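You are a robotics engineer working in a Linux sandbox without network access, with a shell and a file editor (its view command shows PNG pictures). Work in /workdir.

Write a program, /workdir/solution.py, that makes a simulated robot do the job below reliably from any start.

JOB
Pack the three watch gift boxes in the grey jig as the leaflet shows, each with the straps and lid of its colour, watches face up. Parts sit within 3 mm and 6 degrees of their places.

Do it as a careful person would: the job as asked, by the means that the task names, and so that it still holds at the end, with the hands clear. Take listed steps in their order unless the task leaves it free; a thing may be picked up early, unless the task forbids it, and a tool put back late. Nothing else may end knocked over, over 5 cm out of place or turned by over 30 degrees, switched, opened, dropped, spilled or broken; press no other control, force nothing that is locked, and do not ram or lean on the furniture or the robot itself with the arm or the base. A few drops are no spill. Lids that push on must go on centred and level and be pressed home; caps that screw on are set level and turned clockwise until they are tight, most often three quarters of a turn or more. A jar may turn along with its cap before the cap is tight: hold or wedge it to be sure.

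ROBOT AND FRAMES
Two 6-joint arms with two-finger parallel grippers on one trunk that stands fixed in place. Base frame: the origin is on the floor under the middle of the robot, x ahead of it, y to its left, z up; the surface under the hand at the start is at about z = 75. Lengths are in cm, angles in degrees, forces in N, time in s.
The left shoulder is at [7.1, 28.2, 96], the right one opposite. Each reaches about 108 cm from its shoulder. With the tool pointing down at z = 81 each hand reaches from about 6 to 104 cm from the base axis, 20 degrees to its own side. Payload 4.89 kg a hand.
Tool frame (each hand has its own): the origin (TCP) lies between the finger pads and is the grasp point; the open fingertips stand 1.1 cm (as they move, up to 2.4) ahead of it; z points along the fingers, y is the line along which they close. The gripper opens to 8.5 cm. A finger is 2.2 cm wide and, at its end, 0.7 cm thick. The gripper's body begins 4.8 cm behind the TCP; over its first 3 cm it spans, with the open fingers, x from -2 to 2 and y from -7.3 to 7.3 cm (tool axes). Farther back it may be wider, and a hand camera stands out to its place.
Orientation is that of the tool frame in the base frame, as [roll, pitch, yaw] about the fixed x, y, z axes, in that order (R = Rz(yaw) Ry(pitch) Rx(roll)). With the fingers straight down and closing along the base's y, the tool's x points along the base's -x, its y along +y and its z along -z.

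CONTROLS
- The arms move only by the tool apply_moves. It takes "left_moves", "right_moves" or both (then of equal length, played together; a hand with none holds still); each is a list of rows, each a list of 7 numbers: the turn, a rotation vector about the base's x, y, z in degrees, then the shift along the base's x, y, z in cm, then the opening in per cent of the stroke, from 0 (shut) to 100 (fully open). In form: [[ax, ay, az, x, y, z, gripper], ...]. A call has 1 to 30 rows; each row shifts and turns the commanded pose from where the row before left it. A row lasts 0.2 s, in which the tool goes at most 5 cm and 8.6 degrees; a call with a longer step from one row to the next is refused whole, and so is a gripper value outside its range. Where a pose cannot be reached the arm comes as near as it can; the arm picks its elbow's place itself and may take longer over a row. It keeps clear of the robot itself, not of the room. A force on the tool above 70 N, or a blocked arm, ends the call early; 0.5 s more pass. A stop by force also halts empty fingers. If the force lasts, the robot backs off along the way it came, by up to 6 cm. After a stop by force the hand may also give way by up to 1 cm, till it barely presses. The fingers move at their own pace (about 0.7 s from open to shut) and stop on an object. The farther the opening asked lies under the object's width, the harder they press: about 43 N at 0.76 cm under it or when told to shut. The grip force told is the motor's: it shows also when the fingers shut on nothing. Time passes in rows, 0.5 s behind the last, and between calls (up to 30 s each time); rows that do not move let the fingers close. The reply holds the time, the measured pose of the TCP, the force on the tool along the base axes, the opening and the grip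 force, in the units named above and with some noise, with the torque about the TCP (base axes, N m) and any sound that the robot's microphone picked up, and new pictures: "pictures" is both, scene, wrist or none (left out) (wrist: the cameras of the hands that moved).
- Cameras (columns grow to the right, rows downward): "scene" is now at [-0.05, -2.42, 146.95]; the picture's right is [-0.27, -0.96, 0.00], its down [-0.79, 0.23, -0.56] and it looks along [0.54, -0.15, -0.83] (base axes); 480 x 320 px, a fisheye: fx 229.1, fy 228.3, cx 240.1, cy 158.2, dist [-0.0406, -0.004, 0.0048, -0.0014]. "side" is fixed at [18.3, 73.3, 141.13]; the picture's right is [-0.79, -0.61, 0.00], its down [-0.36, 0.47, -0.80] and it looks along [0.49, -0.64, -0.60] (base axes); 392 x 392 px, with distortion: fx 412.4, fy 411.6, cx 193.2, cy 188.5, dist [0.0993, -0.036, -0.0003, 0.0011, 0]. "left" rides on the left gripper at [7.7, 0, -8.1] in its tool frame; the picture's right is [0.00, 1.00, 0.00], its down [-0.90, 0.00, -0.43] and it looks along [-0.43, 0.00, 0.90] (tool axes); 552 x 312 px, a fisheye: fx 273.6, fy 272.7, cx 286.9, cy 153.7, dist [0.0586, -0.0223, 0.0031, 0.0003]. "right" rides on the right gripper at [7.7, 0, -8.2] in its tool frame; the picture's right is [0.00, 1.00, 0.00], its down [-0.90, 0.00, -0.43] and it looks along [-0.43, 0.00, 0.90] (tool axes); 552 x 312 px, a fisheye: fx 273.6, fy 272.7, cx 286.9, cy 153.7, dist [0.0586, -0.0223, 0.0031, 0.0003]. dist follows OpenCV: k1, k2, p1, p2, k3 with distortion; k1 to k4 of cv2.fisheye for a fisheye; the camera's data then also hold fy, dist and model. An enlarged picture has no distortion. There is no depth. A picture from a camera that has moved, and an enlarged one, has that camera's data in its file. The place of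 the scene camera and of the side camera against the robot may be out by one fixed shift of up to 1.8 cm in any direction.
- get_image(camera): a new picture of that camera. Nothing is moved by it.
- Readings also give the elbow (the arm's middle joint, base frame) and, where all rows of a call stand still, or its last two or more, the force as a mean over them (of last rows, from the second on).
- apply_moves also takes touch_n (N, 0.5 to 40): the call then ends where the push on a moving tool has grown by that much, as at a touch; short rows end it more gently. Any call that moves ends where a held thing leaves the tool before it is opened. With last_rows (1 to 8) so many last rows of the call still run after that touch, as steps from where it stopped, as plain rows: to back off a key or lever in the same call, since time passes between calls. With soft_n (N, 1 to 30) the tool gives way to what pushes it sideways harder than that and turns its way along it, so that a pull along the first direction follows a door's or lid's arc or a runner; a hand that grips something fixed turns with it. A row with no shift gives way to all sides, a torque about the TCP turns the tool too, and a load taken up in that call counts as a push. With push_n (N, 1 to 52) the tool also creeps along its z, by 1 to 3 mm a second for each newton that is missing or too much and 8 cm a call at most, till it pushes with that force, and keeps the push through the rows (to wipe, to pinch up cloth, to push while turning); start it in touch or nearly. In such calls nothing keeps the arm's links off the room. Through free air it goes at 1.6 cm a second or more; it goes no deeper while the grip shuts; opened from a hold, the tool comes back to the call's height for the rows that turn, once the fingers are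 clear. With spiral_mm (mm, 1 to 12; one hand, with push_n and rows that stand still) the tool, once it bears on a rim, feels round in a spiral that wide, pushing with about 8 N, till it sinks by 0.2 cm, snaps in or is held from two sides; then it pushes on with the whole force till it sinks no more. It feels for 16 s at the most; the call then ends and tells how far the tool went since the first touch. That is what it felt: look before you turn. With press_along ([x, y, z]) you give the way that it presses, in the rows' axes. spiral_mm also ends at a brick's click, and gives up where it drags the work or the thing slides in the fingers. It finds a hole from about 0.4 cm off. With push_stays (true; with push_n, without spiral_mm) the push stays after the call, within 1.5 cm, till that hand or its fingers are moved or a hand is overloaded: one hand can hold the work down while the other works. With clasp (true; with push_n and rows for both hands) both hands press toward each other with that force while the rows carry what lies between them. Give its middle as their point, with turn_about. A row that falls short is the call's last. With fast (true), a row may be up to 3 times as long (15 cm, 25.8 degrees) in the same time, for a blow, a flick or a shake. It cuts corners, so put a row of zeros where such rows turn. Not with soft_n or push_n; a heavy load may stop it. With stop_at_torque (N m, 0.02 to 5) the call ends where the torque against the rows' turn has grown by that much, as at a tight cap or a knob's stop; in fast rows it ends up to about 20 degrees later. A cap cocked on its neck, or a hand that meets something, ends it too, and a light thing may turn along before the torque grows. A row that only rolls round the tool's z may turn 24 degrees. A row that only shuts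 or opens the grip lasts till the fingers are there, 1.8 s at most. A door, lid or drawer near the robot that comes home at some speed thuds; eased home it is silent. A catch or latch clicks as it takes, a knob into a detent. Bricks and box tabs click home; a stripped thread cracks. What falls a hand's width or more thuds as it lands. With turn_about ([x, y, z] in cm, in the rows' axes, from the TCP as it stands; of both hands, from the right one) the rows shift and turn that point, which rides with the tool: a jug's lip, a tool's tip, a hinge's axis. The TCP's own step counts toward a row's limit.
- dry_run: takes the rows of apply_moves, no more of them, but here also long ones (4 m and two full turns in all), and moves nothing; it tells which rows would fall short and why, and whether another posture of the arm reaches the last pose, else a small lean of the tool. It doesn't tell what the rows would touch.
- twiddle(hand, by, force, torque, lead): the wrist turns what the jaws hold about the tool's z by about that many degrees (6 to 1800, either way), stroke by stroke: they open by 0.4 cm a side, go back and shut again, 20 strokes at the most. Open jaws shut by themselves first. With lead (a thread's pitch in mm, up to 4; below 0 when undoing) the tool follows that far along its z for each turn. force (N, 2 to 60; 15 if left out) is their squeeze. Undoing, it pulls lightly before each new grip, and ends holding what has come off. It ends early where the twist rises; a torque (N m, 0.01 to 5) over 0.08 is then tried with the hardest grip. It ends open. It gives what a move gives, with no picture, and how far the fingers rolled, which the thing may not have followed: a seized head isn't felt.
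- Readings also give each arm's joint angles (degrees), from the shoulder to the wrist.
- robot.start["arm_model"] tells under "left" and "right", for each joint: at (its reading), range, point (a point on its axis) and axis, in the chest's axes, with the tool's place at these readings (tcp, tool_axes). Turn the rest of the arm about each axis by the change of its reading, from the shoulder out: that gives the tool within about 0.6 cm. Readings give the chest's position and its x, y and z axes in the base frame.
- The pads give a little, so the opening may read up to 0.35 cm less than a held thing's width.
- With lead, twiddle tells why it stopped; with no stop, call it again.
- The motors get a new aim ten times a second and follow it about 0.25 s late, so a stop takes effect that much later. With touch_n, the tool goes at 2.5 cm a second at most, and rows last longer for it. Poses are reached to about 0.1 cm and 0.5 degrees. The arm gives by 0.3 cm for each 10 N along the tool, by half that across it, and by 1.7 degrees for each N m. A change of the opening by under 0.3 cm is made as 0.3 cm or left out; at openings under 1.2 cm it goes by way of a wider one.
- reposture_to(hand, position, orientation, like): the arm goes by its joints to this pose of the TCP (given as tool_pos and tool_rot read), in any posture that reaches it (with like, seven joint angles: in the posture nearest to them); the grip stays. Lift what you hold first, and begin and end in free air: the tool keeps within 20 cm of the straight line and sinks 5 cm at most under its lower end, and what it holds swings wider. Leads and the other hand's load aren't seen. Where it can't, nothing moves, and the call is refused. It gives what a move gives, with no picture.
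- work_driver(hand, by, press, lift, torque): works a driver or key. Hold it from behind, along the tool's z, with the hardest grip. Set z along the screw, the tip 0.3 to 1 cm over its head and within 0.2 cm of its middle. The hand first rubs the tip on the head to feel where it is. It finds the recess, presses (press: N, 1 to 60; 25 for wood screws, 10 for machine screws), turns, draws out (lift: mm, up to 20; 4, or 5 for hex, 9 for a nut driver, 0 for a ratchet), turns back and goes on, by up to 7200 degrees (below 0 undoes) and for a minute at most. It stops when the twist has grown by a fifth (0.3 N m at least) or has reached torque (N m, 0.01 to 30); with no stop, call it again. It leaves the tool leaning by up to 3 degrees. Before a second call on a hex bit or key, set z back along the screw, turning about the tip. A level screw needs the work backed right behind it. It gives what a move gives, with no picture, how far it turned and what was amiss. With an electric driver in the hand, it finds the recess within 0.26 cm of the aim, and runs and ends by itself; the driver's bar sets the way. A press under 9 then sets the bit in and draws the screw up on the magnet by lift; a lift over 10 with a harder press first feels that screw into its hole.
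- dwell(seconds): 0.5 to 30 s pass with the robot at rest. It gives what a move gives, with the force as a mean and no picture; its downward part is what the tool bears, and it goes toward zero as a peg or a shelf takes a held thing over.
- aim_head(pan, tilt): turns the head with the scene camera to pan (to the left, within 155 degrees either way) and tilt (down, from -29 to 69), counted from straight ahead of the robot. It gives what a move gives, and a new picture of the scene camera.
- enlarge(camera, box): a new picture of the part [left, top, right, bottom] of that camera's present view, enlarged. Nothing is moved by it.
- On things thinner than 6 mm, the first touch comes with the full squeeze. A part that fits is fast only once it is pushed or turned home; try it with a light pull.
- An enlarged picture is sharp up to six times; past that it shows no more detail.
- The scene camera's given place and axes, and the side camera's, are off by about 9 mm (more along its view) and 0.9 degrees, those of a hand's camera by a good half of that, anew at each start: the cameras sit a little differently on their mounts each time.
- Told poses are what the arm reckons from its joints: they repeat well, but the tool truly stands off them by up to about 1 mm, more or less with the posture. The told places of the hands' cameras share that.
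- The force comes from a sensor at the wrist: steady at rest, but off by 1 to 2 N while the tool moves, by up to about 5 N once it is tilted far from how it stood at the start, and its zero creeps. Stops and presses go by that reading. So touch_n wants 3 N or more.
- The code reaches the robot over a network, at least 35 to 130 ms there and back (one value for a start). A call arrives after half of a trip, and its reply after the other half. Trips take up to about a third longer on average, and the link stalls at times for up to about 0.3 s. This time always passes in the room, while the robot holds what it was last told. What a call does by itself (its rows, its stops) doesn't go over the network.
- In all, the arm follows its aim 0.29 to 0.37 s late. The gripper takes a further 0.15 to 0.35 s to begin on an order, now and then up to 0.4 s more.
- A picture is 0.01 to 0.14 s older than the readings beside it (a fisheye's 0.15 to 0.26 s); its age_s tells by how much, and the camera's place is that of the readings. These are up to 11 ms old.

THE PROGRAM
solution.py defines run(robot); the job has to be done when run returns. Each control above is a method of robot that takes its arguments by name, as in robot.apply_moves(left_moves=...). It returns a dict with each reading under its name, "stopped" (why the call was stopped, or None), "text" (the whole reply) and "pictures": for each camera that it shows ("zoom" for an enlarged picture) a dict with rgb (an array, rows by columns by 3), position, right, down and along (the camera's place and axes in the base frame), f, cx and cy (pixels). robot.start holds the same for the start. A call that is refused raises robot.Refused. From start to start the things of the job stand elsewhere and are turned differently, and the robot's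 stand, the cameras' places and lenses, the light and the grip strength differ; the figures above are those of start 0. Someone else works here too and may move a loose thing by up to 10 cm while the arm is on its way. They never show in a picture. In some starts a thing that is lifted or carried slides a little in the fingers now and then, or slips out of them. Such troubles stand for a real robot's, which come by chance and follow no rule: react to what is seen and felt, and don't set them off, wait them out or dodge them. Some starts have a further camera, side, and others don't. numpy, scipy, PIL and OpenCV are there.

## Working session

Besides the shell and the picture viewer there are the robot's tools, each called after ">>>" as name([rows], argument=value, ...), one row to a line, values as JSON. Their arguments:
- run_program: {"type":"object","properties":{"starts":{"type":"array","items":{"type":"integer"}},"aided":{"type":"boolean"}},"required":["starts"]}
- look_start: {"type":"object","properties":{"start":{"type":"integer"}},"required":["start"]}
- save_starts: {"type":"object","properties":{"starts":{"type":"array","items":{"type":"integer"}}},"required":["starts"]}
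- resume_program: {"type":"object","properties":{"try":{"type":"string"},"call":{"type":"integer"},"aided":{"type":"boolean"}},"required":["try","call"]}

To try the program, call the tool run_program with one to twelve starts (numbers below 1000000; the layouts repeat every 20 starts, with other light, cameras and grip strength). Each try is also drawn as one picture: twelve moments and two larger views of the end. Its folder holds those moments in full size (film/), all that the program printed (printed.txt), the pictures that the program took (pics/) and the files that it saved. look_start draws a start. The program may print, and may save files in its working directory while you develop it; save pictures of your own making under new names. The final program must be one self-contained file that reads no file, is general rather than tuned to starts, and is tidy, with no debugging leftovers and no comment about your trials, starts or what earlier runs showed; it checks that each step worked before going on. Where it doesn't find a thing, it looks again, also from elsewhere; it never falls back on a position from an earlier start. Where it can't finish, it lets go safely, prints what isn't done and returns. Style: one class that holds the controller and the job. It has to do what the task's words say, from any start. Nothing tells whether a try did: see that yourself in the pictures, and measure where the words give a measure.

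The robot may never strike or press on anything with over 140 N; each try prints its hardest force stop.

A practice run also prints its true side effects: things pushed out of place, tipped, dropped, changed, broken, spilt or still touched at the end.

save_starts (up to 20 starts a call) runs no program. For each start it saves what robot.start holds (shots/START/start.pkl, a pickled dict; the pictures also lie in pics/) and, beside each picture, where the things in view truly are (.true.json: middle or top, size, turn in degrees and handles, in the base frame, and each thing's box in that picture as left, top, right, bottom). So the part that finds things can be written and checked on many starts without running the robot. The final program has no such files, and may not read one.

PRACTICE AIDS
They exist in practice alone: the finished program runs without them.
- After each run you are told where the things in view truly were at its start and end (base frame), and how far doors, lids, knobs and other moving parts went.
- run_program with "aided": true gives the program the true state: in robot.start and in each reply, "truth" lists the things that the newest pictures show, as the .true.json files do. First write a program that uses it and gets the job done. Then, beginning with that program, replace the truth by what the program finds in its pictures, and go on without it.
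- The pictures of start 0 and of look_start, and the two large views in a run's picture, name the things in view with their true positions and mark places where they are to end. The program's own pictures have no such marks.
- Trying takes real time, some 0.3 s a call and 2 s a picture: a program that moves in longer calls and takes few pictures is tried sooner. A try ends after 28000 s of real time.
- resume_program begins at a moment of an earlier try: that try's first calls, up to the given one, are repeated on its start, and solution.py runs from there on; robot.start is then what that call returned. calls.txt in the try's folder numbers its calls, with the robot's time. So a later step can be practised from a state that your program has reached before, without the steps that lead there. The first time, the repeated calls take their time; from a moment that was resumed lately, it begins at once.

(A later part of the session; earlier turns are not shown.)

View /workdir/end_chargers.png

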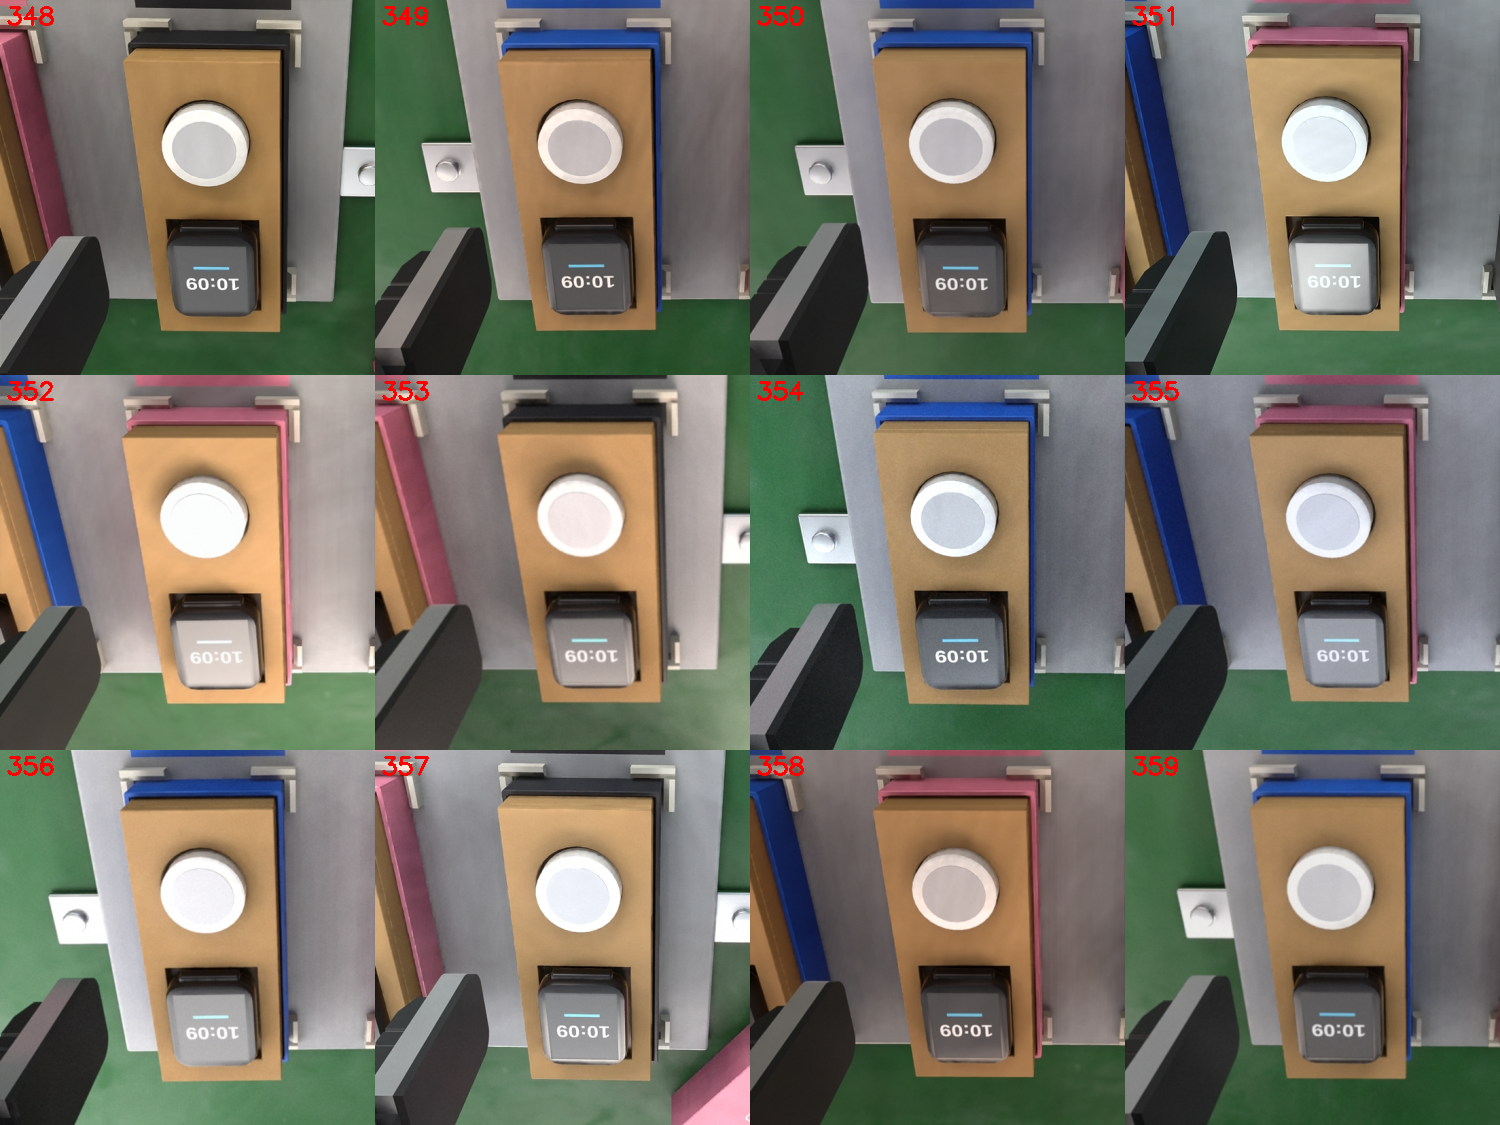

